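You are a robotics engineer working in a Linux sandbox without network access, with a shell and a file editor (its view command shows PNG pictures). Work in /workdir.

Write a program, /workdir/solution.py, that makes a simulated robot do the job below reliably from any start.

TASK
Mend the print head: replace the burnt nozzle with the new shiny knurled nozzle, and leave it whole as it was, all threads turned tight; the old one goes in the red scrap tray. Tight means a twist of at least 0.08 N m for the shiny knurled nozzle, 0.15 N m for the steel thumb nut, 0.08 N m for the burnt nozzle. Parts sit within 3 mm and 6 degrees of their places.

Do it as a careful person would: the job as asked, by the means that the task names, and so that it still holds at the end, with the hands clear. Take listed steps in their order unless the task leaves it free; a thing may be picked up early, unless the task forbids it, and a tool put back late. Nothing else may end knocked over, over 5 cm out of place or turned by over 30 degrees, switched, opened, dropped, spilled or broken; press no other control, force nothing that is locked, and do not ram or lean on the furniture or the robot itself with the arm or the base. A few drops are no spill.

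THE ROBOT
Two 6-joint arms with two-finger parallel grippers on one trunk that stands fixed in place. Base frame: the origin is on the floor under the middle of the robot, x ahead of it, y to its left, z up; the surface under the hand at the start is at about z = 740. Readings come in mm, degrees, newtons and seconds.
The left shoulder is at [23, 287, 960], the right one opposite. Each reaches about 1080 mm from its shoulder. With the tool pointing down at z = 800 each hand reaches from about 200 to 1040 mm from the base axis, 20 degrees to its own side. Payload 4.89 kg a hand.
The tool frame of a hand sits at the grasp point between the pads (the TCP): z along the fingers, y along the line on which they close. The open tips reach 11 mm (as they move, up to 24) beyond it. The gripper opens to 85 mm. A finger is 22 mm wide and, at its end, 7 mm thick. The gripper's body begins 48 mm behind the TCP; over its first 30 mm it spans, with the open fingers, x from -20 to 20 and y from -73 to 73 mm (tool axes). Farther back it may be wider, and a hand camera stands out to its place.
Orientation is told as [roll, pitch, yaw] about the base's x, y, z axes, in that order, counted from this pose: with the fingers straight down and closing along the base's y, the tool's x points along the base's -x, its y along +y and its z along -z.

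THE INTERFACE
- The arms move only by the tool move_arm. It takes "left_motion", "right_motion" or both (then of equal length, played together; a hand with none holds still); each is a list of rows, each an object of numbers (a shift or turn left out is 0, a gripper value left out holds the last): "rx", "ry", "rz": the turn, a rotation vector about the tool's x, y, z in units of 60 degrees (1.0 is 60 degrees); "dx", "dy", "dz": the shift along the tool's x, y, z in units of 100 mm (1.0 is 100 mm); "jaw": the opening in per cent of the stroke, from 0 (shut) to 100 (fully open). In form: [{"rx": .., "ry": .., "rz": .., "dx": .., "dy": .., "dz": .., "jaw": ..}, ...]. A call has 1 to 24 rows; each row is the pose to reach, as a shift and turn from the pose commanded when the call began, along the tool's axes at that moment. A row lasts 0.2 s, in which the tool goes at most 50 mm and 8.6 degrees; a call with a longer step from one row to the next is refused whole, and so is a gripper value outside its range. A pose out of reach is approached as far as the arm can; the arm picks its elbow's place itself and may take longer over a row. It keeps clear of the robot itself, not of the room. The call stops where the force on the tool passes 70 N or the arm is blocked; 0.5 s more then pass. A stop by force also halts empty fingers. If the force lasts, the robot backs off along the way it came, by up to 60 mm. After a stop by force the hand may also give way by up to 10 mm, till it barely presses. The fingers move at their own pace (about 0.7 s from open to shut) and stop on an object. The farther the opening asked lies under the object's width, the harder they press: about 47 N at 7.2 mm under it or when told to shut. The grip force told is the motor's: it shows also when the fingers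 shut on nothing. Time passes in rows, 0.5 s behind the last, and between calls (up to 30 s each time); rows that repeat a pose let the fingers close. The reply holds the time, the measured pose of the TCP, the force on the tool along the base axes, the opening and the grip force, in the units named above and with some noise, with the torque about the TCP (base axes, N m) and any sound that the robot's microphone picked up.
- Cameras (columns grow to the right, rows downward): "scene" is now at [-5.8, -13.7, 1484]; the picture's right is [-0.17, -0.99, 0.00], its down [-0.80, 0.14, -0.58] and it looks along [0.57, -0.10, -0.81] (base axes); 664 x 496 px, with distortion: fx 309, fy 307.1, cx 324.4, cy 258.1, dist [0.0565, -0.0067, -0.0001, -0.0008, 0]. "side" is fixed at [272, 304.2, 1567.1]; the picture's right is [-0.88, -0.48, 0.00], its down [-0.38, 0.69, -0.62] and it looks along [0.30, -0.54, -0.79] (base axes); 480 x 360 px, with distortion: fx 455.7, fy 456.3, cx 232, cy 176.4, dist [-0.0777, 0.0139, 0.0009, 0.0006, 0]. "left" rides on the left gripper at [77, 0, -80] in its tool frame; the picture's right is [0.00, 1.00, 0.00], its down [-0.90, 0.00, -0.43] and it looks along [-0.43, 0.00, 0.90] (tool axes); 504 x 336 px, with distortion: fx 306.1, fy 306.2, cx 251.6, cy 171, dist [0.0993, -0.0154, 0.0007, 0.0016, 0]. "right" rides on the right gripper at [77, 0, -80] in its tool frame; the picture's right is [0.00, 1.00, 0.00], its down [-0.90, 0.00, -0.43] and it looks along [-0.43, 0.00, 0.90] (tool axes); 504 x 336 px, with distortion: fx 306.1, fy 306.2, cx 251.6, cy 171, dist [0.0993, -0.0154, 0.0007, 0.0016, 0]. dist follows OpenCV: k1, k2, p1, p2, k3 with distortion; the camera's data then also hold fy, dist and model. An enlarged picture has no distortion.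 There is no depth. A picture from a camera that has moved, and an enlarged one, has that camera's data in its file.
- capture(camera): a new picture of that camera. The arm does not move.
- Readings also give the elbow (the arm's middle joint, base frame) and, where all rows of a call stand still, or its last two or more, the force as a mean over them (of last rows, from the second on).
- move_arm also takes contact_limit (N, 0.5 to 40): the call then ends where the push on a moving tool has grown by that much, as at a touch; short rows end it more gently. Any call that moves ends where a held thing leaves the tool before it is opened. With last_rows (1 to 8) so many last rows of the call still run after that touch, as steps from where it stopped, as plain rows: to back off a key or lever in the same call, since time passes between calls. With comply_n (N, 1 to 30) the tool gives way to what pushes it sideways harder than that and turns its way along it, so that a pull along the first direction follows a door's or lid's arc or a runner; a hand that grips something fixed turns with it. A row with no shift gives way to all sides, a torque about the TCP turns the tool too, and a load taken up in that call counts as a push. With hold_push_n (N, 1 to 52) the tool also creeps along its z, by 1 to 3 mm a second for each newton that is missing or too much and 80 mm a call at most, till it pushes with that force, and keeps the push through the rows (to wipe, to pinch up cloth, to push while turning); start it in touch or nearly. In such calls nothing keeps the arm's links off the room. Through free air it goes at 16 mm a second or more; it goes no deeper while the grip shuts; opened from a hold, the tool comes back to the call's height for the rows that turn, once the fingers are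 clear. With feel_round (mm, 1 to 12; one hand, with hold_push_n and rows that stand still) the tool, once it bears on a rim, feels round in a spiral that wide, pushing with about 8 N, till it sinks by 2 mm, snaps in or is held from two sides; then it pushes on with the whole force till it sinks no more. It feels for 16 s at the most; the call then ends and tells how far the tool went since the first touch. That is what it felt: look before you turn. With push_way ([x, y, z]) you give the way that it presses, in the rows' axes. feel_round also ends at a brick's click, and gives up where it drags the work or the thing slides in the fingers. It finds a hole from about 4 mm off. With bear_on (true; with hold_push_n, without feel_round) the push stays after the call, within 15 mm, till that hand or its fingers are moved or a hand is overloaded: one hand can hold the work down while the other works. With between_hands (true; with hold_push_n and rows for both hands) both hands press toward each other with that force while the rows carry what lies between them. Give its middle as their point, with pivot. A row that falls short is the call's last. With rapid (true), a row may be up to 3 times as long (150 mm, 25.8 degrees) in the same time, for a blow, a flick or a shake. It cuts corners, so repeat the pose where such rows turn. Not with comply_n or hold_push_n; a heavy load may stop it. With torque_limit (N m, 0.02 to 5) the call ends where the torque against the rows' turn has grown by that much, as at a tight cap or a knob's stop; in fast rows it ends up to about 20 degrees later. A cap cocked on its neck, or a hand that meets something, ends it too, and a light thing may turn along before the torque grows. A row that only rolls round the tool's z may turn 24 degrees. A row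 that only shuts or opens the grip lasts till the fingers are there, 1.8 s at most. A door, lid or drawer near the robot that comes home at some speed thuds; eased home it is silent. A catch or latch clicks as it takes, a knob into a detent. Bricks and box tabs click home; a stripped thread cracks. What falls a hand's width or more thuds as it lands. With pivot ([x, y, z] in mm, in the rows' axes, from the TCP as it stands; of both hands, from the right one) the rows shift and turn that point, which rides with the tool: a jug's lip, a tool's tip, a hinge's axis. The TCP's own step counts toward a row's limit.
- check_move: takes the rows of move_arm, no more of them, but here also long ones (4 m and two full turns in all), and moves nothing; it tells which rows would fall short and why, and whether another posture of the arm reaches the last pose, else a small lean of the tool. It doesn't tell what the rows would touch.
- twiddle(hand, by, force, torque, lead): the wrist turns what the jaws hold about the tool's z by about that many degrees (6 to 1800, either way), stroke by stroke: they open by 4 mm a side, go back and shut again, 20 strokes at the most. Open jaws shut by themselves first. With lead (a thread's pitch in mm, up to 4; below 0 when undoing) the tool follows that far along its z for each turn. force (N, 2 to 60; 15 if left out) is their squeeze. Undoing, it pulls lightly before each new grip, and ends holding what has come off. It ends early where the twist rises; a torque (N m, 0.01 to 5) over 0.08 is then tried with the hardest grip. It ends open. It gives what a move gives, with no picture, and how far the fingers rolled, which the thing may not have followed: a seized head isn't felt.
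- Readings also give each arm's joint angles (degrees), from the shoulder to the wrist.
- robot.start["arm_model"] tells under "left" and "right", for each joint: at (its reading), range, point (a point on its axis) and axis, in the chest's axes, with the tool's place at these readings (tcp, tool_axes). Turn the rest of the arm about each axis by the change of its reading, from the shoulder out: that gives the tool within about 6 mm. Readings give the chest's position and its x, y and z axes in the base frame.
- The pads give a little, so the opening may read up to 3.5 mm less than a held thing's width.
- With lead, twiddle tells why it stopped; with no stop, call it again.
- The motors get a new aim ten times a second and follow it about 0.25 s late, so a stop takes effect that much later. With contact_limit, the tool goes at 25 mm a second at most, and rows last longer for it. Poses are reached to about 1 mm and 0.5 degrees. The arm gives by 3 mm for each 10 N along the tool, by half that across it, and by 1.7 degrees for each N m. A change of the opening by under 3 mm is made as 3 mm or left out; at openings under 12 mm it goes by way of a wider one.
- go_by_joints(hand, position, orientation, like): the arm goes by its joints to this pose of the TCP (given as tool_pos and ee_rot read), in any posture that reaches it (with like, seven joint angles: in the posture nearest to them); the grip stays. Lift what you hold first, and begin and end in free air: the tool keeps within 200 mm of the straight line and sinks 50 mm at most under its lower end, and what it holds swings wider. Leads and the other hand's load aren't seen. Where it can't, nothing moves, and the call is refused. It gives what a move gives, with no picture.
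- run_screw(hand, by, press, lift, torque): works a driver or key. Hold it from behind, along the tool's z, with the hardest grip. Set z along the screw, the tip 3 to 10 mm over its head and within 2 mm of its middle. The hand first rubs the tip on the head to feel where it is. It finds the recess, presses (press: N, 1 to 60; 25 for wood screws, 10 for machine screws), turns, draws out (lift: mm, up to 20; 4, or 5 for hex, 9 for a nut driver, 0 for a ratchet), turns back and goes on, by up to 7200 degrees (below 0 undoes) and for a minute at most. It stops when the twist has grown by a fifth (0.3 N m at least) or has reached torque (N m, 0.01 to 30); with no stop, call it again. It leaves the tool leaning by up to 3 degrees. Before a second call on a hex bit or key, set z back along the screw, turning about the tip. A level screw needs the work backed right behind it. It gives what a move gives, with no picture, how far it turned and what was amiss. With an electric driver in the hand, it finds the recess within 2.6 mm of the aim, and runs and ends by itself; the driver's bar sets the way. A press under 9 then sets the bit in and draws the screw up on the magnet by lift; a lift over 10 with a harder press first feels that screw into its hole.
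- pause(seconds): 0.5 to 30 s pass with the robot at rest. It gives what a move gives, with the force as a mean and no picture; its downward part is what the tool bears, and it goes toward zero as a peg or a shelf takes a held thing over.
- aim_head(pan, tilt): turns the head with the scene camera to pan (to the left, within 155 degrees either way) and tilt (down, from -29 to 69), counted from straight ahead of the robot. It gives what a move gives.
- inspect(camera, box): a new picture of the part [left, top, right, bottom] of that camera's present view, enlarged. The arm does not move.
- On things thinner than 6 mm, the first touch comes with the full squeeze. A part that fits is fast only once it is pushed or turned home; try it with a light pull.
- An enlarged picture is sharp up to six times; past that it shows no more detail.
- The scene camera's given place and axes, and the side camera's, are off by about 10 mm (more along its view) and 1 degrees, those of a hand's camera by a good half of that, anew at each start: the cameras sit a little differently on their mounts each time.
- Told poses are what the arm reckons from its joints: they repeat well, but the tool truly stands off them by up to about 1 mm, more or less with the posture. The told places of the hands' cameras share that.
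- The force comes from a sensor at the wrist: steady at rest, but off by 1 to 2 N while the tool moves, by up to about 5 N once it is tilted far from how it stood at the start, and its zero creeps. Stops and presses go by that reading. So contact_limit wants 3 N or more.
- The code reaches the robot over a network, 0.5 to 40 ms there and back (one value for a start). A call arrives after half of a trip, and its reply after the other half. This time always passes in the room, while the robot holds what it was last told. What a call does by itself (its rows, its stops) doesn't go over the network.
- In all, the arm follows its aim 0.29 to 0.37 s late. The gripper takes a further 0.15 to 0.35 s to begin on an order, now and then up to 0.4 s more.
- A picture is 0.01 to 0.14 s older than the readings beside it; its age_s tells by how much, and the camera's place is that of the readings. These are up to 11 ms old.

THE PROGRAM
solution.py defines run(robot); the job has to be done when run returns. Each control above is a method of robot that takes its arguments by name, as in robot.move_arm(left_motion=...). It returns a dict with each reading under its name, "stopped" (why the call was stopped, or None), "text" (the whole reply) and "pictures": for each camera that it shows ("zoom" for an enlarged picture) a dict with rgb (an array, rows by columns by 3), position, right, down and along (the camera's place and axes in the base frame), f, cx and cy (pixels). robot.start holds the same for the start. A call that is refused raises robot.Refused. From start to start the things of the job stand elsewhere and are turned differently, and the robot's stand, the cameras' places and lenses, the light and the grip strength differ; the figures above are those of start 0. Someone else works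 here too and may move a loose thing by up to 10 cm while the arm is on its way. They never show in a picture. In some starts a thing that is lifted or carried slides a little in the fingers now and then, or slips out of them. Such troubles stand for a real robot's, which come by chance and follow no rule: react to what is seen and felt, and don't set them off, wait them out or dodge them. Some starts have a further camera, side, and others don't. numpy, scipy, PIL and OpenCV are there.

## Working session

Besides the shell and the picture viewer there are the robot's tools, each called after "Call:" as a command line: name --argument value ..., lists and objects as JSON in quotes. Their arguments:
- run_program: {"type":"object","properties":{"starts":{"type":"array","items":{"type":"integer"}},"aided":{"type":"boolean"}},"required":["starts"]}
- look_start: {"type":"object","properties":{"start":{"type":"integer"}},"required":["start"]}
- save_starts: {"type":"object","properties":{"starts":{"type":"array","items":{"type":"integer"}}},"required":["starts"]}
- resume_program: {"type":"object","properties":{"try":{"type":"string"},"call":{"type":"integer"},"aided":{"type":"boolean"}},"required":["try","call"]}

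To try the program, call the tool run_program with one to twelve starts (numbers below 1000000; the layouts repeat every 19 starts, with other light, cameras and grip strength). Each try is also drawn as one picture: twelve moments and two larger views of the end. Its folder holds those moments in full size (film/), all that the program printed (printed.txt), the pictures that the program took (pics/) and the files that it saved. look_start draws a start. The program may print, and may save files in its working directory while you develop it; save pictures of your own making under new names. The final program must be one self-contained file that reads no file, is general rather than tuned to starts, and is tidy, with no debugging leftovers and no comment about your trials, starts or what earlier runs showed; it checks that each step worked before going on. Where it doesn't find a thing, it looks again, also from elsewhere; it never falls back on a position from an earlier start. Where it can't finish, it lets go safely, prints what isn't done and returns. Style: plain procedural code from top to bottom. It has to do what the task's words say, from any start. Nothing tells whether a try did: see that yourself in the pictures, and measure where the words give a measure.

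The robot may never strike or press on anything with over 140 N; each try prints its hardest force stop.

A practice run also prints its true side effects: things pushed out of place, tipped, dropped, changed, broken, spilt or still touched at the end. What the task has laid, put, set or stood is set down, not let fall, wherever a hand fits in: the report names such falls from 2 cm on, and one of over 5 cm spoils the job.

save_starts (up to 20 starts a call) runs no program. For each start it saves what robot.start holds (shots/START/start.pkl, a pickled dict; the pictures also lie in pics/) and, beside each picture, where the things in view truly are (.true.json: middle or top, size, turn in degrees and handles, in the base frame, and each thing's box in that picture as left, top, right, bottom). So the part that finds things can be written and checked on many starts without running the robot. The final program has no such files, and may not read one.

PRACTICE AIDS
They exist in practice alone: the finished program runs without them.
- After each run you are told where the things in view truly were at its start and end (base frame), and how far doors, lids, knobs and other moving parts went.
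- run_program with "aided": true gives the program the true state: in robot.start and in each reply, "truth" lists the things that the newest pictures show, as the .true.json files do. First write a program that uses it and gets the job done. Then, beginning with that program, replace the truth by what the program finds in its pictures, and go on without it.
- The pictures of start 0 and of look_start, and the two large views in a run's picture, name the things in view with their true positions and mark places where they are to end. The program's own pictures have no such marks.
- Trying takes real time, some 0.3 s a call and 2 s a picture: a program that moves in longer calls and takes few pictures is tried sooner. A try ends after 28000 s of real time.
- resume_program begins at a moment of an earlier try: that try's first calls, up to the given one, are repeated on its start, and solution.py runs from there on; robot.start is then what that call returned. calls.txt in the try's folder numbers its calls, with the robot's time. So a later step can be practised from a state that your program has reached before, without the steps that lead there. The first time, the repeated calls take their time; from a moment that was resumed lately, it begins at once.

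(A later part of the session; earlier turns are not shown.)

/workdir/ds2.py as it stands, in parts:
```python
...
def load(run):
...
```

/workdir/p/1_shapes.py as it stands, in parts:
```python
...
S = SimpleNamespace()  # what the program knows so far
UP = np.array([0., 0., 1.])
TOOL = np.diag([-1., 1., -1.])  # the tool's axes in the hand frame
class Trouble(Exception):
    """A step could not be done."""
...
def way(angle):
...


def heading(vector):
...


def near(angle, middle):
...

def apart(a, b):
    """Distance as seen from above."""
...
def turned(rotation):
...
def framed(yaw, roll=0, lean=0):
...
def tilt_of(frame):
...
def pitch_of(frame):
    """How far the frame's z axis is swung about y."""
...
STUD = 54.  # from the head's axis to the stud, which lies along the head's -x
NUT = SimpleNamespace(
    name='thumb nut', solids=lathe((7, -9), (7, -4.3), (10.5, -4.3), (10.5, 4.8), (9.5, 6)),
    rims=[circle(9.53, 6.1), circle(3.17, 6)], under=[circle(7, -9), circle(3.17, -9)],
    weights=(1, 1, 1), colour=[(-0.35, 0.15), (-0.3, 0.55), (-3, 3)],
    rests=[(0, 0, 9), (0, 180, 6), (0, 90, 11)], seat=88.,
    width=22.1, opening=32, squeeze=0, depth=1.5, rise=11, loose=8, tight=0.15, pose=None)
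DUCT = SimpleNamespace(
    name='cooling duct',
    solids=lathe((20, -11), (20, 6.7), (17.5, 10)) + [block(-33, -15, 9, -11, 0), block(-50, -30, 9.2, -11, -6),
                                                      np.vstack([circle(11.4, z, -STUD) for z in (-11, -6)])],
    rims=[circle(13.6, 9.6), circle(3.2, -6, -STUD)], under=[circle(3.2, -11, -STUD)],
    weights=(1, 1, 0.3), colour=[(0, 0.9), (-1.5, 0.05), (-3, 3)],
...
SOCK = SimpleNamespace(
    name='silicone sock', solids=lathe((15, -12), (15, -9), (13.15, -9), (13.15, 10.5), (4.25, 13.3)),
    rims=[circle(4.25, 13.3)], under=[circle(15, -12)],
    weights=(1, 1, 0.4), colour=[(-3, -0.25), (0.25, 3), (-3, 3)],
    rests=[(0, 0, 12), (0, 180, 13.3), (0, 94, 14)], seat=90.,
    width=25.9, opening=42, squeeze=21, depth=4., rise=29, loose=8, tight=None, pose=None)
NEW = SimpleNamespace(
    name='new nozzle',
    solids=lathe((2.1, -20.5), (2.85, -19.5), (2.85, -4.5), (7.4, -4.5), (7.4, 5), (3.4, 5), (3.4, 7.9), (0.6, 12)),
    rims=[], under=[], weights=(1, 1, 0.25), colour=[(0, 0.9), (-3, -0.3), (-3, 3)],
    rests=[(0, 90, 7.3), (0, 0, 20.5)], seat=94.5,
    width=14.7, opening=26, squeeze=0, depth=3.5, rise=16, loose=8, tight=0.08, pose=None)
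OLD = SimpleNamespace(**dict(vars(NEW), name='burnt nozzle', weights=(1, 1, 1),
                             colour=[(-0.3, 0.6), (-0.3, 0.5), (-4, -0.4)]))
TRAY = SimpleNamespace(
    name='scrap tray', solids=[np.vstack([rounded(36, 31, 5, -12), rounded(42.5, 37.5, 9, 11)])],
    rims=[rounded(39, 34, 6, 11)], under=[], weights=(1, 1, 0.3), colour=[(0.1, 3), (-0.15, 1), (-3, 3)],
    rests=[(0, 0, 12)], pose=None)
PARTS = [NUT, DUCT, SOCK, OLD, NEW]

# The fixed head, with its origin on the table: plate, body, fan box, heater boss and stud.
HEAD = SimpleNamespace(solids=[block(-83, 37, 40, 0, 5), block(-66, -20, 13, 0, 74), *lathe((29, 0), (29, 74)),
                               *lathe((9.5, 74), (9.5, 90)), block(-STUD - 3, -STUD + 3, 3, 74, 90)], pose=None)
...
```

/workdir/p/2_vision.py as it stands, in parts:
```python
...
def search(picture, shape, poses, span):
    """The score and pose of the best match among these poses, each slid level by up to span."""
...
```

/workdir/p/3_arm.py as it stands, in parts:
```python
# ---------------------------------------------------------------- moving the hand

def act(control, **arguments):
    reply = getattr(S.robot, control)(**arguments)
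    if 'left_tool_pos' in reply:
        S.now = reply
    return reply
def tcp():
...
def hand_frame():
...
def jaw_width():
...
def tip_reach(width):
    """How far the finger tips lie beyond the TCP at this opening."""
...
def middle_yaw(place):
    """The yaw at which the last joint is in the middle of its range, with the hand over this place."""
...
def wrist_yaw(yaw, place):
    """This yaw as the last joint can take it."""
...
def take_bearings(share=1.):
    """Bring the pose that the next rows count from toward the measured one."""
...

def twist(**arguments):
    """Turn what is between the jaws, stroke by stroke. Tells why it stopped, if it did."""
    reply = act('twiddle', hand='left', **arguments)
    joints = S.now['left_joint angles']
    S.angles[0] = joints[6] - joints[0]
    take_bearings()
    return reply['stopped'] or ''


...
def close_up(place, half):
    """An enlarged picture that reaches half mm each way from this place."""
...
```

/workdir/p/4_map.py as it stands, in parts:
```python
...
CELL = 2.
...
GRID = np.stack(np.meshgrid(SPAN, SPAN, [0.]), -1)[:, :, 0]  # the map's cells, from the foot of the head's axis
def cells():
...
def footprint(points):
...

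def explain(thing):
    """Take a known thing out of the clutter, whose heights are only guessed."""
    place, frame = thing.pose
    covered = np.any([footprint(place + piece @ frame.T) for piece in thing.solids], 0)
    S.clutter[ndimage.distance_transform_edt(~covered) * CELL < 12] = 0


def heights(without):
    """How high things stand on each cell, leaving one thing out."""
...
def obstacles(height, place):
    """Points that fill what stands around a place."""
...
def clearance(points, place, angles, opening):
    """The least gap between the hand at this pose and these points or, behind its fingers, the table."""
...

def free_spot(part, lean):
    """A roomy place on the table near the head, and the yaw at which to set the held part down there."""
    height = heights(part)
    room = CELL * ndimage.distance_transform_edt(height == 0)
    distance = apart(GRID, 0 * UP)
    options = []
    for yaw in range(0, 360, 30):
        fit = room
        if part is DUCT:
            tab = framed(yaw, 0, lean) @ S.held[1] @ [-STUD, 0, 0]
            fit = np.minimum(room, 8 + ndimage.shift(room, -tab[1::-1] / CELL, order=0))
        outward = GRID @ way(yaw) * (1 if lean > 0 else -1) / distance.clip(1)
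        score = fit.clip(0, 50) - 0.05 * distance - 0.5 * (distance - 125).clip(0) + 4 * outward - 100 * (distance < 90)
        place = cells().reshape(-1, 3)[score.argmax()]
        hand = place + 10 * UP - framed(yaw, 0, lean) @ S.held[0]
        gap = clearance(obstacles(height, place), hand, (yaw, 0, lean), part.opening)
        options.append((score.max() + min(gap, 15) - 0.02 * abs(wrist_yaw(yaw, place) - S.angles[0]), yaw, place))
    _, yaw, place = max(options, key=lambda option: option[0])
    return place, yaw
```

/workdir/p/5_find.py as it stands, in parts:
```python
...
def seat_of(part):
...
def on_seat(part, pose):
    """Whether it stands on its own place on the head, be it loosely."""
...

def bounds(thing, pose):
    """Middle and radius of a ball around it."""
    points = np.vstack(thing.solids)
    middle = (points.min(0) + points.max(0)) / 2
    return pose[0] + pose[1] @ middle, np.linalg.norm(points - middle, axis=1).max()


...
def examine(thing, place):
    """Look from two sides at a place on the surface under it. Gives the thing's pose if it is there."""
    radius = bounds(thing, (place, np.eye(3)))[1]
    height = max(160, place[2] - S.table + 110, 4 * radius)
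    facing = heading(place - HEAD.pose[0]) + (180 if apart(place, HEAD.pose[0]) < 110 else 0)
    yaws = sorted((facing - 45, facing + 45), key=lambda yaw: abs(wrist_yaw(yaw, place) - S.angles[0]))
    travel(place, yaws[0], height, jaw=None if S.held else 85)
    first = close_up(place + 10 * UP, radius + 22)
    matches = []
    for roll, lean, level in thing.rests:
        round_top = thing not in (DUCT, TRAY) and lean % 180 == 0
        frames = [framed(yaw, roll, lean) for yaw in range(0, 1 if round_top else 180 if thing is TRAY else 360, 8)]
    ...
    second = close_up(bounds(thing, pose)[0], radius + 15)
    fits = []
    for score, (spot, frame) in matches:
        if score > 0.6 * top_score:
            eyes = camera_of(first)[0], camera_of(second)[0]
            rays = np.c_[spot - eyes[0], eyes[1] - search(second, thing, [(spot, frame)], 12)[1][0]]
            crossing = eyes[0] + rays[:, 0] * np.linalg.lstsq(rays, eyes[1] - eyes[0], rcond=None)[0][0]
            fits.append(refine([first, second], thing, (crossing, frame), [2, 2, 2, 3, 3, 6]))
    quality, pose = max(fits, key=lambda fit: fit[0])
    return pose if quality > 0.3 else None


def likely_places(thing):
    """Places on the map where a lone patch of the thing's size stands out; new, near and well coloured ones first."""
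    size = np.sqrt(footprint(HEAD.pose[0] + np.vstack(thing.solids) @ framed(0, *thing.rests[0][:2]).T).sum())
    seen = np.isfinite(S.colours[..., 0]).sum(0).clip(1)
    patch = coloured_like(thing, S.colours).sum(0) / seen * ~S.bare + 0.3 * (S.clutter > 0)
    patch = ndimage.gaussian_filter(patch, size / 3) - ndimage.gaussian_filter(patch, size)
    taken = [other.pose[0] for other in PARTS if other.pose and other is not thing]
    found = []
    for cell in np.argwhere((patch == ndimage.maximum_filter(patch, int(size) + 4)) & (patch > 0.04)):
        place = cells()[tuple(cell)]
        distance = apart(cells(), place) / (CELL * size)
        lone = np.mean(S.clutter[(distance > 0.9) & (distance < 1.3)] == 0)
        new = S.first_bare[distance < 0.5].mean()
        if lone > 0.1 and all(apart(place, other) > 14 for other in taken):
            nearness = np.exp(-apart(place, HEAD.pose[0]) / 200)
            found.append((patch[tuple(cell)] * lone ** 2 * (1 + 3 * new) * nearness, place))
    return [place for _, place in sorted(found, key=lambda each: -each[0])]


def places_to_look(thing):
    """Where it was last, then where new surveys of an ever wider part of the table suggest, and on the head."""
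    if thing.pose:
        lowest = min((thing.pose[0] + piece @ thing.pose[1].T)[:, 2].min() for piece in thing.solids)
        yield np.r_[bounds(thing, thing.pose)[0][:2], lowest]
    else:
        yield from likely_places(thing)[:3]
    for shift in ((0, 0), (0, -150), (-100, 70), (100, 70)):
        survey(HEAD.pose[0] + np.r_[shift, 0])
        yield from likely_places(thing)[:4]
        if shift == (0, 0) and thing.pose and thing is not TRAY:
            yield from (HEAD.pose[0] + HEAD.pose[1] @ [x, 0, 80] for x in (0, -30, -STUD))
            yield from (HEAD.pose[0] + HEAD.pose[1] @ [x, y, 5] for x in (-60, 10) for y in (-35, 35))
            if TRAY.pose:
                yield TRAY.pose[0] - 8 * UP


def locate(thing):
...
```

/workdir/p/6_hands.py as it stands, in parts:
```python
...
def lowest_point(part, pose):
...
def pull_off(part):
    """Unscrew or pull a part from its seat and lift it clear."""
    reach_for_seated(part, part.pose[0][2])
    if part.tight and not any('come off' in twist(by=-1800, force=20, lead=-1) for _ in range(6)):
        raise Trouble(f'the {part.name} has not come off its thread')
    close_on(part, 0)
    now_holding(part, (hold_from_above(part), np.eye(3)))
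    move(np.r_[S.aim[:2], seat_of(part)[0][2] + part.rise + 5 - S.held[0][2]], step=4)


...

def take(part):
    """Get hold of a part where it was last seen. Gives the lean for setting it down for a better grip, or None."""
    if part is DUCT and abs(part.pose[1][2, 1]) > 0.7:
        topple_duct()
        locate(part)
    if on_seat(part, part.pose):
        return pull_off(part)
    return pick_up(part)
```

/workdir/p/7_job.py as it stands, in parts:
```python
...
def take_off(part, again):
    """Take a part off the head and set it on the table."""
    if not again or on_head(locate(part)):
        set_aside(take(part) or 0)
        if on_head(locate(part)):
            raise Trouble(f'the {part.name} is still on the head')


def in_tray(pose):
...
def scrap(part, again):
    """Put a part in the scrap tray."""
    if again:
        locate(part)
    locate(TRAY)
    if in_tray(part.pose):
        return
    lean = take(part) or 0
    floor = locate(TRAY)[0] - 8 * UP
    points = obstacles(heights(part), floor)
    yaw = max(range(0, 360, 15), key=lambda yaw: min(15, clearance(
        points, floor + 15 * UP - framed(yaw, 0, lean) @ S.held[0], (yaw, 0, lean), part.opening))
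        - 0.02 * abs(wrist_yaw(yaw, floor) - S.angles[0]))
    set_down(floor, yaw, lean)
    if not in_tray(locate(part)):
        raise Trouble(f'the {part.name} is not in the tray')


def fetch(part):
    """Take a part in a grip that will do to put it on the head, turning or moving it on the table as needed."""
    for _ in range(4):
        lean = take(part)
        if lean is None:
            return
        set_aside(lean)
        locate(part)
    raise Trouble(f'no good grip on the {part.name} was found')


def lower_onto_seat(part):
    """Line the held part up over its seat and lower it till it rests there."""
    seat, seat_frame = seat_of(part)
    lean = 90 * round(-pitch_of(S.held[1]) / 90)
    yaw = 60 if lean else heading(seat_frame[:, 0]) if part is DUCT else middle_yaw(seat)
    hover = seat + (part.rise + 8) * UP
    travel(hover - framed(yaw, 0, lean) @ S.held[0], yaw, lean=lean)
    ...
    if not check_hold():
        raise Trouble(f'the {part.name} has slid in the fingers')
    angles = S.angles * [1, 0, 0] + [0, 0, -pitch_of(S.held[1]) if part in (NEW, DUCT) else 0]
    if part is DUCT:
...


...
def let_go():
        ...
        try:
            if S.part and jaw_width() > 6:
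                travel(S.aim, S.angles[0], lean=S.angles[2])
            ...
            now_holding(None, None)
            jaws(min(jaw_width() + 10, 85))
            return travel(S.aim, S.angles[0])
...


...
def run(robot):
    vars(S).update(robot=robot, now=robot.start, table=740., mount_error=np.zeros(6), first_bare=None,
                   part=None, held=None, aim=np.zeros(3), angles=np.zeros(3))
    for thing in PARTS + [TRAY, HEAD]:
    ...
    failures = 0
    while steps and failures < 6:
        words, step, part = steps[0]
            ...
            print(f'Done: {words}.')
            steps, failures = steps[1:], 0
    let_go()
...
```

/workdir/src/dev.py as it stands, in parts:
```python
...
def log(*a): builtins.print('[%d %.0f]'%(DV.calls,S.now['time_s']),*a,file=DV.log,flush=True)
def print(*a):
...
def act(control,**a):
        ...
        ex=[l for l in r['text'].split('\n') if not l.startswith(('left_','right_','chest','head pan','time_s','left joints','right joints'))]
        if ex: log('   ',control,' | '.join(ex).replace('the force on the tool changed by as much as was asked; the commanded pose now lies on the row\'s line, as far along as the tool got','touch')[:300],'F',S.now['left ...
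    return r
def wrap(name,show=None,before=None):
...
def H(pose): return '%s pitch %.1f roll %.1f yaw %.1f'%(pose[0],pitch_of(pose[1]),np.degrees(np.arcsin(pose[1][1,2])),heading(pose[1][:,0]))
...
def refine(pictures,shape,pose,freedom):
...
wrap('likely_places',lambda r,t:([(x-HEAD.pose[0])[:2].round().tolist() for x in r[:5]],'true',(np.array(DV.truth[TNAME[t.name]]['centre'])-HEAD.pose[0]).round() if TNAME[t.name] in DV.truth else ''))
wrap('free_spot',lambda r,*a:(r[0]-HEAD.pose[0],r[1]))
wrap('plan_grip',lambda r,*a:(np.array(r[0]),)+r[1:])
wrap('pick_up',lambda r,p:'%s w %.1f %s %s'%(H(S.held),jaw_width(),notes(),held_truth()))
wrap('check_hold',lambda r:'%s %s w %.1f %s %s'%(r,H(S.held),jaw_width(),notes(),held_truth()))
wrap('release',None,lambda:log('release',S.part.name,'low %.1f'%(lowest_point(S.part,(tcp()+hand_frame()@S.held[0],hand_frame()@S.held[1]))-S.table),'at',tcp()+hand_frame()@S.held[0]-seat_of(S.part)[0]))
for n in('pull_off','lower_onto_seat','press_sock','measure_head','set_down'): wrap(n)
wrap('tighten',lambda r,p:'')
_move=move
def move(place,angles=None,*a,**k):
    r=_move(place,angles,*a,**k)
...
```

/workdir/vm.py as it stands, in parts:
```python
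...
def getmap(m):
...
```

```bash
cd /workdir; python3 - <<'E'
def sub(p,a,b,n=1):
    s=open(p).read(); assert s.count(a)>=1,(p,a); open(p,'w').write(s.replace(a,b))
def between(p,a,b,new):
    s=open(p).read(); i=s.index(a); j=s.index(b,i) if b else len(s); open(p,'w').write(s[:i]+new+s[j:])
sub('p/1_shapes.py',"rests=[(0, 90, 7.3), (0, 0, 20.5)], seat=94.5,","rests=[(0, 90, 7.3), (0, 134, 8.8), (0, 0, 20.5)], seat=94.5,")
sub('p/1_shapes.py',"PARTS = [NUT, DUCT, SOCK, OLD, NEW]\n","PARTS = [NUT, DUCT, SOCK, OLD, NEW]\nNOZZLES = [OLD, NEW]\n")
between('p/3_arm.py','def move(place','def twist(','''def rows_along(path, **grip):
    """The rows of a call that leads through these poses, each a place and angles."""
    rows, base = [], framed(*S.angles) @ TOOL
    for pose in path:
        turn = Rotation.from_matrix(base.T @ framed(*pose[3:]) @ TOOL).as_rotvec(degrees=True)
        numbers = np.r_[(pose[:3] - S.aim) @ base / 100, turn / 60].tolist()
        rows.append(dict(zip(('dx', 'dy', 'dz', 'rx', 'ry', 'rz'), numbers), **grip))
    return rows


def move(place, angles=None, jaw=None, step=40, **options):
    """Go straight to a pose, by at most step mm a row. Tells whether a touch stopped it."""
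    start = np.r_[S.aim, S.angles]
    change = np.r_[place, S.angles if angles is None else angles] - start
    count = int(max(np.linalg.norm(change[:3]) / step, np.linalg.norm(change[3:]) / 8)) + 1
    path = [start + change * min(1, (i + 1) / count) for i in range(count + 1)]
    grip = {} if jaw is None else {'jaw': jaw / 0.85}
    for first in range(0, len(path), 21):
        stretch = path[first:first + 21]
        reply = act('move_arm', left_motion=rows_along(stretch, **grip), **options)
        S.aim, S.angles = stretch[-1][:3], stretch[-1][3:]
        if reply['stopped'] or 'out of reach' in reply['text']:
            take_bearings()
            if 'as much as was asked' in reply['text']:
                return True
            raise Trouble(reply['stopped'] or 'a pose was out of reach')
    take_bearings(0.4)
    return False


def jaws(opening):
    act('move_arm', left_motion=[{'jaw': opening / 0.85}])


def travel(place, yaw, height=SAFE, jaw=None):
    """Rise clear of the table, set the hand upright, and go over a place at about this yaw."""
    level, middle = S.table + height, middle_yaw(place)
    if S.aim[2] < level - 3:
        move(np.r_[S.aim[:2], level])
    if abs(S.angles[2]) > 8:
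        move(S.aim, S.angles * [1, 0, 0])
    goal = np.r_[place[:2], max(level, S.aim[2])]
    move(goal, [np.clip(near(yaw, middle), middle - 168, middle + 168), 0, 0], jaw)
    if goal[2] > level + 3:
        move(np.r_[place[:2], level])


def approach(place, angles, jaw=None):
    """Travel over a place, turn the hand to these angles there, and come down to it."""
    travel(place, angles[0], jaw=jaw)
    move(S.aim, [wrist_yaw(angles[0], place), *angles[1:]])
    move(place)


def first_in_reach(options):
    """The best option that the arm can approach; each begins with its score and the hand's place and angles."""
    for option in sorted(options, key=lambda option: -option[0]):
        place, (yaw, roll, lean) = option[1:3]
        over = np.r_[place[:2], S.table + SAFE, wrist_yaw(yaw, place), 0, 0]
        path = [*np.linspace(np.r_[S.aim, S.angles], over, 4)[1:], np.r_[over[:4], roll, lean], np.r_[place, over[3], roll, lean]]
        if 'fall short' not in act('check_move', left_motion=rows_along(path))['text']:
            return option
    raise Trouble('the place is out of reach')


''')
sub('p/3_arm.py','''# ---------------------------------------------------------------- moving the hand

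''','''# ---------------------------------------------------------------- moving the hand

SAFE = 160  # the height above the table at which the hand, and what it holds, clears the head


''')
between('p/4_map.py','def free_spot(',None,'')
s=open('p/4_map.py').read().rstrip('\n')+'\n\n\n'; open('p/4_map.py','w').write(s)
sub('p/4_map.py','''def explain(thing):
    """Take a known thing out of the clutter, whose heights are only guessed."""
    place, frame = thing.pose
    covered = np.any([footprint(place + piece @ frame.T) for piece in thing.solids], 0)
    S.clutter[ndimage.distance_transform_edt(~covered) * CELL < 12] = 0
''','''def distance_from(thing):
    """How far each cell lies from a known thing."""
    place, frame = thing.pose
    covered = np.any([footprint(place + piece @ frame.T) for piece in thing.solids], 0)
    return CELL * ndimage.distance_transform_edt(~covered)


def explain(thing):
    """Take a known thing out of the clutter, whose heights are only guessed."""
    S.clutter[distance_from(thing) < 12] = 0
''')
sub('p/5_find.py','''def bounds(thing, pose):''','''def lowest_point(thing, pose):
    return (pose[0] + np.vstack(thing.solids) @ pose[1].T)[:, 2].min()


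def bounds(thing, pose):''')
sub('p/5_find.py','''    quality, pose = max(fits, key=lambda fit: fit[0])
    return pose if quality > 0.3 else None
''','''    for quality, pose in sorted(fits, key=lambda fit: -fit[0]):
        small = thing in NOZZLES and tilt_of(pose[1]) < 20
        if quality > 0.3 + 0.12 * small and max(S.table - 6, place[2] - 18) < lowest_point(thing, pose) < place[2] + 18:
            return pose
    return None
''')
sub('p/5_find.py','''    patch = ndimage.gaussian_filter(patch, size / 3) - ndimage.gaussian_filter(patch, size)
    taken = [other.pose[0] for other in PARTS if other.pose and other is not thing]
''','''    for other in PARTS:
        if other.pose and other is not thing:
            patch[distance_from(other) < 7] = 0
    patch = ndimage.gaussian_filter(patch, size / 3) - ndimage.gaussian_filter(patch, size)
''')
sub('p/5_find.py',"if lone > 0.1 and all(apart(place, other) > 14 for other in taken):","if lone > 0.1:")
sub('p/5_find.py','''        lowest = min((thing.pose[0] + piece @ thing.pose[1].T)[:, 2].min() for piece in thing.solids)
        yield np.r_[bounds(thing, thing.pose)[0][:2], lowest]
''','''        yield np.r_[bounds(thing, thing.pose)[0][:2], lowest_point(thing, thing.pose)]
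''')
sub('p/5_find.py',"height = max(160, place[2]","height = max(SAFE, place[2]")
open('p/6_hands.py','w').write('''# ---------------------------------------------------------------- planning grips

def fits(part, frame):
    """Whether a part that is turned like this in the hand can be put on the head."""
    if part in NOZZLES and abs(pitch_of(frame) + 90) < 15:
        return True
    return tilt_of(frame) < 12 and (part is not DUCT or frame[0, 0] > 0.9)


def landing_lean(part, frame):
    """The lean at which a part that is turned like this in the hand lands best: a nozzle lying, the others upright."""
    leans = [near(pitch - pitch_of(frame), 0) for pitch in ((90, -90, 0) if part in NOZZLES else (0, 90, -90, 180))]
    return np.clip(min(leans, key=lambda lean: max(-37 - lean, 0, lean - 63)), -37, 63)


def hold_from_above(part):
    return (part.depth - tip_reach(part.width)) * UP


def hold_between(part, frame, leans):
    """Where in the hand a part's origin can lie deepest between the pads, with the tips off the table at these leans."""
    x, depth = np.meshgrid(np.arange(-8, 8.1, 0.25), np.arange(-2, 8.1, 0.25))
    free = np.ones(x.shape, bool)
    for lean, gap in zip(leans, (1, -1)):
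        room = -lowest_point(part, (0, framed(0, 0, lean) @ frame)) - gap
        free &= depth * way(lean)[0] + (11 - x * np.sign(lean)) * abs(way(lean)[1]) <= room
    best = np.where(free, np.minimum(depth, 11 - abs(x)) + 0.01 * x, -99).argmax()
    return np.array([x.flat[best], 0, depth.flat[best] - tip_reach(part.width)])


def grips(part, pose, height, leans=(0, -20, 20, -35, 35, 50, 60)):
    """Ways to grip a part at this pose: score, the hand's place and angles, and the part's pose in the hand.
    The jaws may close askew on a nozzle, which then turns to lie square in them."""
    place, frame = pose
    if 20 < tilt_of(frame) < 160:
        skews = (0, -15, 15, -30, 30) if part in NOZZLES else (0,)
        yaws = [(heading(frame[:, 2]) + flip + skew, skew) for flip in (0, 180) for skew in skews]
    elif part is DUCT:
        yaws = [(heading(frame[:, 0]) + flip, 0) for flip in (0, 180)]
    else:
        yaws = [(yaw, 0) for yaw in range(0, 360, 20)]
    points = obstacles(height, place)
    points = points[points[:, 2] > lowest_point(part, pose) + 3]
    for yaw, skew in yaws:
        for lean in leans:
            angles = (wrist_yaw(yaw, place), 0, lean)
            held = framed(yaw - skew, 0, lean).T @ frame
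            after = landing_lean(part, held)
            landed = framed(0, 0, after) @ held
            hold = hold_from_above(part) if tilt_of(held) < 12 and lean == 0 else hold_between(part, held, (lean, after))
            hand = place - framed(*angles) @ hold
            gap = clearance(points, hand, angles, part.opening)
            score = min(gap, 10) + 3 * min(gap, 0) + 5 * fits(part, held) - 0.06 * abs(lean) - 0.12 * abs(skew)
            score -= 0.01 * abs(angles[0] - middle_yaw(place))
            score -= 8 * sum(np.allclose(angles, other, atol=8) for other in S.blocked)
            if part not in NOZZLES:
                score += 0.5 * (tilt_of(frame) - tilt_of(landed))
            if part is not DUCT or landed[2, 0] < 0.5:
                yield score, hand, angles, (hold, held)


def landings(part, lean):
    """Ways to set the held part down near the head, with room to take it again: score, the hand's place and angles."""
    height = heights(part)
    room = CELL * ndimage.distance_transform_edt(height == 0)
    distance = apart(GRID, 0 * UP)
    for yaw in range(0, 360, 30):
        frame, fit = framed(yaw, 0, lean), room
        if part is DUCT:
            tab = frame @ S.held[1] @ [-STUD, 0, 0]
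            fit = np.minimum(room, 8 + ndimage.shift(room, -tab[1::-1] / CELL, order=0))
        merit = fit.clip(0, 50) - 0.05 * distance - 0.5 * (distance - 125).clip(0) - 100 * (distance < 90)
        for side in (-1, 1):
            cell = (merit + 4 * side * (GRID @ way(yaw)) / distance.clip(1)).argmax()
            place = cells().reshape(-1, 3)[cell] - lowest_point(part, (0, frame @ S.held[1])) * UP
            hand = place - frame @ S.held[0]
            gap = clearance(obstacles(height, place), hand, (yaw, 0, lean), part.opening)
            again = max((grip[0] for grip in grips(part, (place, frame @ S.held[1]), height, [0])), default=0)
            score = merit.flat[cell] + min(gap, 15) + 3 * min(gap, 0) + 2 * again
            yield score - 0.02 * abs(wrist_yaw(yaw, place) - S.angles[0]), hand, (yaw, 0, lean)


# ---------------------------------------------------------------- taking and setting down
# S.part is the part in the hand and S.held its pose in the hand frame; both are None while the hand is empty.

def holding():
    return jaw_width() > 6 and S.now['left_finger_force'] > 5


def close_on(part, squeeze):
    """Shut the jaws and check that it is the part that lies between them."""
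    jaws(squeeze)
    if not holding() or abs(jaw_width() - part.width) > (5 if part is SOCK else 3):
        raise Trouble(f'the jaws shut to {jaw_width():.0f} mm, not on the {part.name}')


def check_hold():
    """See how the part lies in the hand. Tells whether it could be made out."""
    part, (place, frame) = S.part, S.held
    if not holding():
        raise Trouble(f'the {part.name} has slipped out')
    middle, radius = bounds(part, S.held)
    picture = {**close_up(tcp() + hand_frame() @ middle, radius + 4), **S.mount}
    quality, pose = refine([picture], part, S.held, [1.5, 0.5, 1, 1, 3, 3 if part is DUCT else 1])
    turns = [turned([0, 0, yaw]) @ turned([0, pitch, 0]) for pitch in range(-30, 31, 6)
             for yaw in (range(-9, 10, 3) if part is DUCT else [0])]
    start = search(picture, part, [(place, turn @ frame) for turn in turns], 7)[1]
    other_quality, other = refine([picture], part, start, [2, 0.5, 2, 2, 4, 3])
    if other_quality > quality + 0.06:
        quality, pose = other_quality, other
    if quality > 0.25:
        S.held = pose
    return quality > 0.25


def reach_for_seated(part):
    """Bring the open jaws around a part that stands on its seat."""
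    place = np.r_[seat_of(part)[0][:2], part.pose[0][2]] - hold_from_above(part)
    travel(place, heading(part.pose[1][:, 0]) if part is DUCT else middle_yaw(place), jaw=part.opening)
    move(place + 20 * UP)
    if move(place, step=4, contact_limit=8):
        raise Trouble(f'the fingers did not pass around the {part.name}')


def pull_off(part):
    """Unscrew or pull a part from its seat and lift it clear."""
    reach_for_seated(part)
    if part.tight and not any('come off' in twist(by=-1800, force=20, lead=-1) for _ in range(6)):
        raise Trouble(f'the {part.name} has not come off its thread')
    close_on(part, 0)
    S.part, S.held = part, (hold_from_above(part), np.eye(3))
    clear = np.r_[S.aim[:2], seat_of(part)[0][2] + part.rise + 5 - S.held[0][2]]
    if move(clear, step=4, **({} if part is SOCK else {'contact_limit': 25})):
        release()
        raise Trouble(f'the {part.name} still holds fast')


def pick_up(part):
    """Take a loose part, after a last look from just over it."""
    _, hand, angles, (hold, held) = first_in_reach(grips(part, part.pose, heights(part)))
    frame = framed(*angles)
    middle, radius = bounds(part, part.pose)
    back = (min(radius, 20) + 16) * frame[:, 2]
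    approach(hand + back, angles, part.opening)
    quality, pose = refine([close_up(middle, radius + 6)], part, part.pose, [1, 1, 0, 0, 0, 2])
    if quality < 0.2:
        raise Trouble(f'the {part.name} is no longer where it was')
    hand = hand + pose[0] - part.pose[0]
    move(hand + back)
    if move(hand, step=4, contact_limit=6) and np.linalg.norm(tcp() - hand) > 2:
        S.blocked.append(angles)
        raise Trouble(f'the fingers did not pass around the {part.name}')
    hold = (pose[0] - tcp()) @ frame * [1, 0, 1]
    close_on(part, part.squeeze)
    S.part, S.held = part, (hold, held)
    move(S.aim + 10 * UP, step=5)
    move(S.aim + 25 * frame[:, 2])


def release():
    """Open the jaws from the part and draw them back along the fingers."""
    frame = hand_frame()
    S.part.pose = tcp() + frame @ S.held[0], frame @ S.held[1]
    jaws(S.part.opening + 3)
    S.part = S.held = None
    move(S.aim + 30 * frame[:, 2])


def set_down(options):
    """Lower the held part in the best of these ways till it is felt to land, and let go of it."""
    _, hand, angles = first_in_reach(options)
    approach(hand + 14 * UP, angles)
    if not move(np.r_[hand[:2], S.table], step=1.5, contact_limit=4):
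        raise Trouble(f'the {S.part.name} was not felt to land')
    release()


def set_aside():
    travel(S.aim, S.angles[0])
    check_hold()
    set_down(landings(S.part, landing_lean(S.part, S.held[1])))


def topple_duct():
    """Push a duct that lies on its side over onto its foot."""
    place, frame = DUCT.pose
    push = way(heading(-frame[:, 2]))
    start = place - 24 * push + (10 + tip_reach(0)) * UP
    travel(start, heading(push) + 90, jaw=0)
    move(start + 20 * UP)
    if not move(start, step=3, contact_limit=6):
        move(start + 30 * push, step=3, contact_limit=6)


def take(part):
    """Get hold of a part where it was last seen."""
    if part is DUCT and abs(part.pose[1][2, 1]) > 0.7:
        topple_duct()
        locate(part)
    if on_seat(part, part.pose):
        pull_off(part)
    else:
        pick_up(part)


''')
p='p/7_job.py'
sub(p,"        set_aside(take(part) or 0)\n","        take(part)\n        set_aside()\n")
between(p,"    lean = take(part) or 0\n","    if not in_tray(locate",'''    take(part)
    floor = locate(TRAY)[0] - 8 * UP
    check_hold()
    points, lean, options = obstacles(heights(part), floor), landing_lean(part, S.held[1]), []
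    for yaw in range(0, 360, 15):
        frame = framed(yaw, 0, lean)
        hand = floor - lowest_point(part, (0, frame @ S.held[1])) * UP - frame @ S.held[0]
        gap = clearance(points[points[:, 2] > floor[2] + 3], hand, (yaw, 0, lean), part.opening)
        options.append((min(gap, 15) - 0.02 * abs(wrist_yaw(yaw, floor) - S.angles[0]), hand, (yaw, 0, lean)))
    set_down(options)
''')
between(p,"        lean = take(part)\n","    raise Trouble(f'no good","""        take(part)
        if fits(part, S.held[1]):
            return
        set_aside()
        locate(part)
""")
between(p,"    lean = 90 * round(-pitch_of","    angles = S.angles * [1, 0, 0]","""    lean = 90 * (tilt_of(S.held[1]) > 45)
    yaw = heading(seat_frame[:, 0]) if part is DUCT else middle_yaw(seat) + 85 * (lean > 0)
    approach(seat + (part.rise + 8) * UP - framed(yaw, 0, lean) @ S.held[0], (yaw, 0, lean))
    if not (check_hold() and fits(part, S.held[1])):
        raise Trouble(f'the {part.name} has slid in the fingers')
""")
sub(p,"reach_for_seated(part, part.pose[0][2])","reach_for_seated(part)")
between(p,"            if S.part and jaw_width() > 6:","            jaws(min(","""            if S.part and holding():
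                set_aside()
            S.part = S.held = None
""")
sub(p,"part=None, held=None, aim","part=None, held=None, blocked=[], aim")
sub(p,"steps, failures = steps[1:], 0","steps, failures, S.blocked = steps[1:], 0, []")
sub(p,"failures < 6","failures < 8")
p='src/dev.py'
sub(p,"wrap('free_spot',lambda r,*a:(r[0]-HEAD.pose[0],r[1]))\nwrap('plan_grip',lambda r,*a:(np.array(r[0]),)+r[1:])\n","wrap('first_in_reach',lambda r,*a:'score %.1f hand %s angles %s %s'%(r[0],r[1]-HEAD.pose[0],np.array(r[2]),H(r[3]) if len(r)>3 else ''))\n")
sub(p,"'measure_head','set_down'): wrap(n)","'measure_head'): wrap(n)")
sub(p,"        if ex: log(","        if ex and ex!=['every row is in reach']: log(")
E
./mk.sh src/dev.py; cat > t20.py <<'E'
from vm import *
D=load('020_start0'); getmap(D['maps'][0]); h=HEAD.pose[0]; S.table=h[2]; S.angles=np.zeros(3); S.blocked=[]
NUT.pose=h+[90.6,-83,9],np.eye(3); DUCT.pose=h+[-16,-135,11],framed(61); SOCK.pose=h+[-62,94,12],np.eye(3); TRAY.pose=h+[-102,-7,12],framed(38); OLD.pose=h+[-102,-7,24],np.eye(3)
NEW.pose=h+[42,-48,13.6],framed(39,0,89)
for t in PARTS+[TRAY]: explain(t)
t=time.time(); G=sorted(grips(NEW,NEW.pose,heights(NEW)),key=lambda g:-g[0]); print(time.time()-t)
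for g in G[:4]: print(round(g[0],1),g[1]-h,g[2],g[3][0],pitch_of(g[3][1]))
S.held=G[0][3]; t=time.time(); L=sorted(landings(NEW,landing_lean(NEW,S.held[1])),key=lambda g:-g[0]); print(time.time()-t)
for g in L[:4]: print(round(g[0],1),g[1]-h,g[2])
for part in (NUT,DUCT,SOCK):
  for r,l,z in part.rests:
    if r: continue
    pose=h+[100,60,z],framed(20,r,l); G=sorted(grips(part,pose,heights(part)),key=lambda g:-g[0]); g=G[0]
    S.held=g[3]; t=time.time(); L=sorted(landings(part,landing_lean(part,S.held[1])),key=lambda g:-g[0]); print(part.name,r,l,round(g[0],1),np.round(g[2]),g[3][0],round(pitch_of(g[3][1])),'->',round(L[0][0],1),L[0][1]-h,np.round(L[0][2]),'%.1fs'%(time.time()-t))
E
python3 t20.py
```

```text
1225 solution.py
0.37122535705566406
-18.4 [ 42.82 -47.87  33.41] (np.float64(9.0), 0, 20) [  6.    0.  -18.9] 69.00000000000001
-19.4 [ 42.82 -47.87  33.41] (np.float64(-171.0), 0, -20) [ -6.    0.  -18.9] -69.00000000000001
-38.2 [ 46.69 -47.26  31.25] (np.float64(-171.0), 0, 0) [  4.75   0.   -17.65] -89.00000000000001
-40.7 [ 42.75 -47.66  33.41] (np.float64(24.0), 0, 20) [  6.    0.  -18.9] 69.00000000000001
2.9248061180114746
72.8 [ 2.59 96.99 27.19] (300, 0, np.float64(21.0))
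71.7 [24.   86.83 27.19] (270, 0, np.float64(21.0))
71.6 [ 88.99 -21.41  27.19] (150, 0, np.float64(21.0))
71.6 [23.41 86.99 27.19] (240, 0, np.float64(21.0))
thumb nut 0 0 15.0 [-20.   0.   0.] [ -0.    -0.   -22.39] 0 -> 84.2 [ 90.   -80.    31.39] [120.   0.   0.] 4.8s
thumb nut 0 180 34.7 [-20.   0. -35.] [ -2.75   0.   -23.64] -145 -> 38.6 [ 90.   -59.06  21.78] [90.  0. 55.] 1.0s
thumb nut 0 90 0.2 [20.  0.  0.] [  3.     0.   -15.89] 90 -> 70.2 [ 3.5  95.4  26.39] [120.   0.   0.] 1.0s
cooling duct 0 0 8.2 [20.  0.  0.] [ -0.   -0.  -17.1] 0 -> 87.0 [76.  80.  28.1] [0. 0. 0.] 1.2s
cooling duct 0 180 0.2 [20.  0.  0.] [  3.    0.  -14.1] 180 -> 64.8 [31.4 82.5 24.1] [30.  0.  0.] 1.1s
silicone sock 0 0 15.0 [-20.   0.   0.] [ -0.    -0.   -19.57] 0 -> 80.5 [90.   -6.   31.58] [330.   0.   0.] 4.5s
silicone sock 0 180 34.7 [-20.   0. -35.] [ -1.     0.   -15.57] -145 -> 17.7 [-52.67  92.    23.08] [ 0.  0. 55.] 1.0s
silicone sock 0 94 2.2 [20.  0.  0.] [  3.     0.   -15.57] 94 -> 62.5 [86.47 -3.96 30.33] [330.   0.  -4.] 1.0s
```

```bash
cd /workdir; cat > ed.py <<'E'
def sub(p,a,b):
    s=open(p).read(); assert s.count(a)==1,(p,a,s.count(a)); open(p,'w').write(s.replace(a,b))
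def between(p,a,b,new):
    s=open(p).read(); i=s.index(a); j=s.index(b,i) if b else len(s); open(p,'w').write(s[:i]+new+s[j:])
P1,P2,P3,P4,P5,P6,P7='p/1_shapes.py p/2_vision.py p/3_arm.py p/4_map.py p/5_find.py p/6_hands.py p/7_job.py'.split(); DEV='src/dev.py'
E
python3 - <<'E'
from ed import *
sub(P6,"def grips(part, pose, height, leans=(0, -20, 20, -35, 35, 50, 60)):","def grips(part, pose, height):")
sub(P6,"        for lean in leans:\n            angles","        for lean in (0, -20, 20, -35, 35, 50, 60):\n            angles")
sub(P6,"""            again = max((grip[0] for grip in grips(part, (place, frame @ S.held[1]), height, [0])), default=0)
            score = merit.flat[cell] + min(gap, 15) + 3 * min(gap, 0) + 2 * again
""","""            score = merit.flat[cell] + min(gap, 15) + 3 * min(gap, 0)
            if not fits(part, S.held[1]):
                score += 2 * max((grip[0] for grip in grips(part, (place, frame @ S.held[1]), height)), default=0)
""")
E
python3 t20.py; ./mk.sh src/dev.py
```

```text
0.4168968200683594
-18.4 [ 42.82 -47.87  33.41] (np.float64(9.0), 0, 20) [  6.    0.  -18.9] 69.00000000000001
-19.4 [ 42.82 -47.87  33.41] (np.float64(-171.0), 0, -20) [ -6.    0.  -18.9] -69.00000000000001
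-38.2 [ 46.69 -47.26  31.25] (np.float64(-171.0), 0, 0) [  4.75   0.   -17.65] -89.00000000000001
-40.7 [ 42.75 -47.66  33.41] (np.float64(24.0), 0, 20) [  6.    0.  -18.9] 69.00000000000001
16.496924877166748
72.8 [ 2.59 96.99 27.19] (300, 0, np.float64(21.0))
71.7 [24.   86.83 27.19] (270, 0, np.float64(21.0))
71.6 [ 88.99 -21.41  27.19] (150, 0, np.float64(21.0))
71.6 [23.41 86.99 27.19] (240, 0, np.float64(21.0))
thumb nut 0 0 15.0 [-20.   0.   0.] [ -0.    -0.   -22.39] 0 -> 55.2 [ 90.   -80.    31.39] [120.   0.   0.] 0.4s
thumb nut 0 180 34.7 [-20.   0. -35.] [ -2.75   0.   -23.64] -145 -> 40.8 [-18.94  98.    21.78] [180.   0.  55.] 3.8s
thumb nut 0 90 0.2 [20.  0.  0.] [  3.     0.   -15.89] 90 -> 127.1 [ 90.   -83.    26.39] [90.  0.  0.] 3.9s
cooling duct 0 0 8.2 [20.  0.  0.] [ -0.   -0.  -17.1] 0 -> 57.5 [76.  80.  28.1] [0. 0. 0.] 0.5s
cooling duct 0 180 0.2 [20.  0.  0.] [  3.    0.  -14.1] 180 -> 100.2 [94.  27.  24.1] [270.   0.   0.] 4.3s
silicone sock 0 0 15.0 [-20.   0.   0.] [ -0.    -0.   -19.57] 0 -> 50.8 [90.   -6.   31.58] [330.   0.   0.] 0.4s
silicone sock 0 180 34.7 [-20.   0. -35.] [ -1.     0.   -15.57] -145 -> 87.3 [ 92.   -23.33  23.08] [270.   0.  55.] 3.7s
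silicone sock 0 94 2.2 [20.  0.  0.] [  3.     0.   -15.57] 94 -> 120.7 [92.   -5.92 30.33] [270.   0.  -4.] 3.8s
1226 solution.py
```

Call:
run_program --starts '[14,0]' --aided true

```text
start 14: the program ran to its end; ended at 1076 s after 380 calls; force stops 0; side effects: none; picture: runs/022_start14/film.png
truly, at the start (base frame, mm): cooling duct middle [565.0, -10.0, 824.0], turned -90.0 degrees; shiny knurled nozzle middle [619.0, -122.0, 747.0], turned -40.0 degrees; silicone sock middle [565.0, 13.0, 831.0], turned -90.0 degrees; steel thumb nut middle [565.0, -41.0, 826.0], turned -90.0 degrees; burnt nozzle middle [565.0, 13.0, 831.0], turned -90.0 degrees; red scrap tray top [445.0, 80.0, 744.0], turned -90.0 degrees; sun gear middle [492.0, -230.0, 776.0], turned -90.0 degrees; planet gear middle [423.0, -195.0, 751.0], turned -90.0 degrees; ring gear middle [610.0, -240.0, 746.0], turned -90.0 degrees; nozzle stand middle [450.0, -95.0, 752.0], turned -90.0 degrees; planet gear middle [423.0, -270.0, 751.0], turned -79.0 degrees; hand crank middle [490.0, -327.0, 757.0], turned -94.0 degrees; planet gear middle [423.0, -345.0, 751.0], turned -68.0 degrees; print head leaflet middle [823.0, -72.0, 873.0], turned -86.0 degrees; scrap tray middle [445.0, 80.0, 752.0], turned -90.0 degrees; gearbox base middle [605.0, -426.0, 769.0], turned -90.0 degrees
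truly, at the end (base frame, mm): cooling duct middle [667.0, -49.0, 750.0], turned -60.0 degrees; shiny knurled nozzle middle [565.0, 13.0, 831.0], turned 113.0 degrees; silicone sock middle [655.0, 42.0, 752.0], turned -95.0 degrees; steel thumb nut middle [474.0, -21.0, 747.0], turned 2.0 degrees; burnt nozzle middle [444.0, 80.0, 760.0], turned 104.0 degrees; red scrap tray top [445.0, 80.0, 744.0], turned -90.0 degrees; print head leaflet middle [823.0, -72.0, 873.0], turned -86.0 degrees; skate bearing middle [420.0, -583.0, 755.0], turned -90.0 degrees; skate bearing middle [420.0, -529.0, 755.0], turned -90.0 degrees; bearing stand middle [420.0, -610.0, 748.0], turned -90.0 degrees; brass thumb nut middle [495.0, -565.0, 748.0], turned 90.0 degrees; scrap tray middle [445.0, 80.0, 752.0], turned -90.0 degrees; brass thumb nut middle [495.0, -625.0, 748.0], turned 90.0 degrees; shaft cap middle [490.0, -500.0, 747.0], turned 90.0 degrees; nozzle stand middle [450.0, -95.0, 752.0], turned -90.0 degrees; ring gear middle [610.0, -240.0, 746.0], turned -90.0 degrees
[218] Could not screw in the new nozzle: the new nozzle does not sit home.
[255] Could not press on the silicone sock: the jaws shut to 22 mm, not on the silicone sock.
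[272] Could not press on the silicone sock: the jaws shut to 21 mm, not on the silicone sock.
[289] Could not press on the silicone sock: the jaws shut to 19 mm, not on the silicone sock.
[306] Could not press on the silicone sock: the jaws shut to 22 mm, not on the silicone sock.
[323] Could not press on the silicone sock: the jaws shut to 19 mm, not on the silicone sock.
[340] Could not press on the silicone sock: the jaws shut to 22 mm, not on the silicone sock.
[357] Could not press on the silicone sock: the jaws shut to 21 mm, not on the silicone sock.
[374] Could not press on the silicone sock: the jaws shut to 22 mm, not on the silicone sock.
[380] Not done: press on the silicone sock; put on the cooling duct; screw on the thumb nut; see that the burnt nozzle lies in the scrap tray.

start 0: the program ran to its end; ended at 1754 s after 875 calls; force stops 0; side effects: ph nozzle on the floor; picture: runs/022_start0/film.png
truly, at the start (base frame, mm): cooling duct middle [565.0, -60.0, 824.0], turned -90.0 degrees; shiny knurled nozzle middle [604.0, -88.0, 753.0], turned -50.0 degrees; silicone sock middle [565.0, -37.0, 831.0], turned -90.0 degrees; steel thumb nut middle [565.0, -91.0, 826.0], turned -90.0 degrees; burnt nozzle middle [565.0, -37.0, 831.0], turned -90.0 degrees; red scrap tray top [463.0, -44.0, 744.0], turned 38.0 degrees; sun gear middle [492.0, -280.0, 776.0], turned -90.0 degrees; hand crank middle [490.0, -377.0, 757.0], turned -94.0 degrees; ring gear middle [610.0, -290.0, 746.0], turned -90.0 degrees; planet gear middle [423.0, -395.0, 751.0], turned -68.0 degrees; planet gear middle [423.0, -320.0, 751.0], turned -79.0 degrees; gearbox base middle [605.0, -476.0, 769.0], turned -90.0 degrees; planet gear middle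 [423.0, -245.0, 751.0], turned -90.0 degrees; shaft cap middle [490.0, -550.0, 747.0], turned 90.0 degrees; nozzle stand middle [450.0, -145.0, 752.0], turned -90.0 degrees; skate bearing middle [420.0, -579.0, 755.0], turned -90.0 degrees
truly, at the end (base frame, mm): cooling duct middle [618.0, 43.0, 750.0], turned 180.0 degrees; shiny knurled nozzle middle [816.0, 374.0, 8.0], turned 72.0 degrees; silicone sock middle [654.0, -44.0, 752.0], turned -89.0 degrees; steel thumb nut middle [655.0, -121.0, 747.0], turned 42.0 degrees; burnt nozzle middle [457.0, -43.0, 761.0], turned -101.0 degrees; red scrap tray top [460.0, -45.0, 744.0], turned 39.0 degrees; sun gear middle [492.0, -280.0, 776.0], turned -90.0 degrees; planet gear middle [423.0, -245.0, 751.0], turned -90.0 degrees; planet gear middle [423.0, -320.0, 751.0], turned -79.0 degrees; hand crank middle [490.0, -377.0, 757.0], turned -94.0 degrees; ring gear middle [610.0, -290.0, 746.0], turned -90.0 degrees; planet gear middle [423.0, -395.0, 751.0], turned -68.0 degrees; nozzle stand middle [450.0, -145.0, 752.0], turned -90.0 degrees; skate bearing middle [420.0, -579.0, 755.0], turned -90.0 degrees; skate bearing middle [420.0, -633.0, 755.0], turned -90.0 degrees; shaft cap middle [490.0, -550.0, 747.0], turned 90.0 degrees
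[201] Could not screw in the new nozzle: stopped in row 9 (left hand): the held thing left the tool; the commanded pose is now the measured one.
[303] Could not screw in the new nozzle: the new nozzle is not in sight.
[403] Could not screw in the new nozzle: the new nozzle is not in sight.
[504] Could not screw in the new nozzle: the new nozzle is not in sight.
[604] Could not screw in the new nozzle: the new nozzle is not in sight.
[705] Could not screw in the new nozzle: the new nozzle is not in sight.
[768] Could not screw in the new nozzle: a pose was out of reach.
[870] Could not screw in the new nozzle: the new nozzle is not in sight.
[875] Not done: screw in the new nozzle; press on the silicone sock; put on the cooling duct; screw on the thumb nut; see that the burnt nozzle lies in the scrap tray.
```

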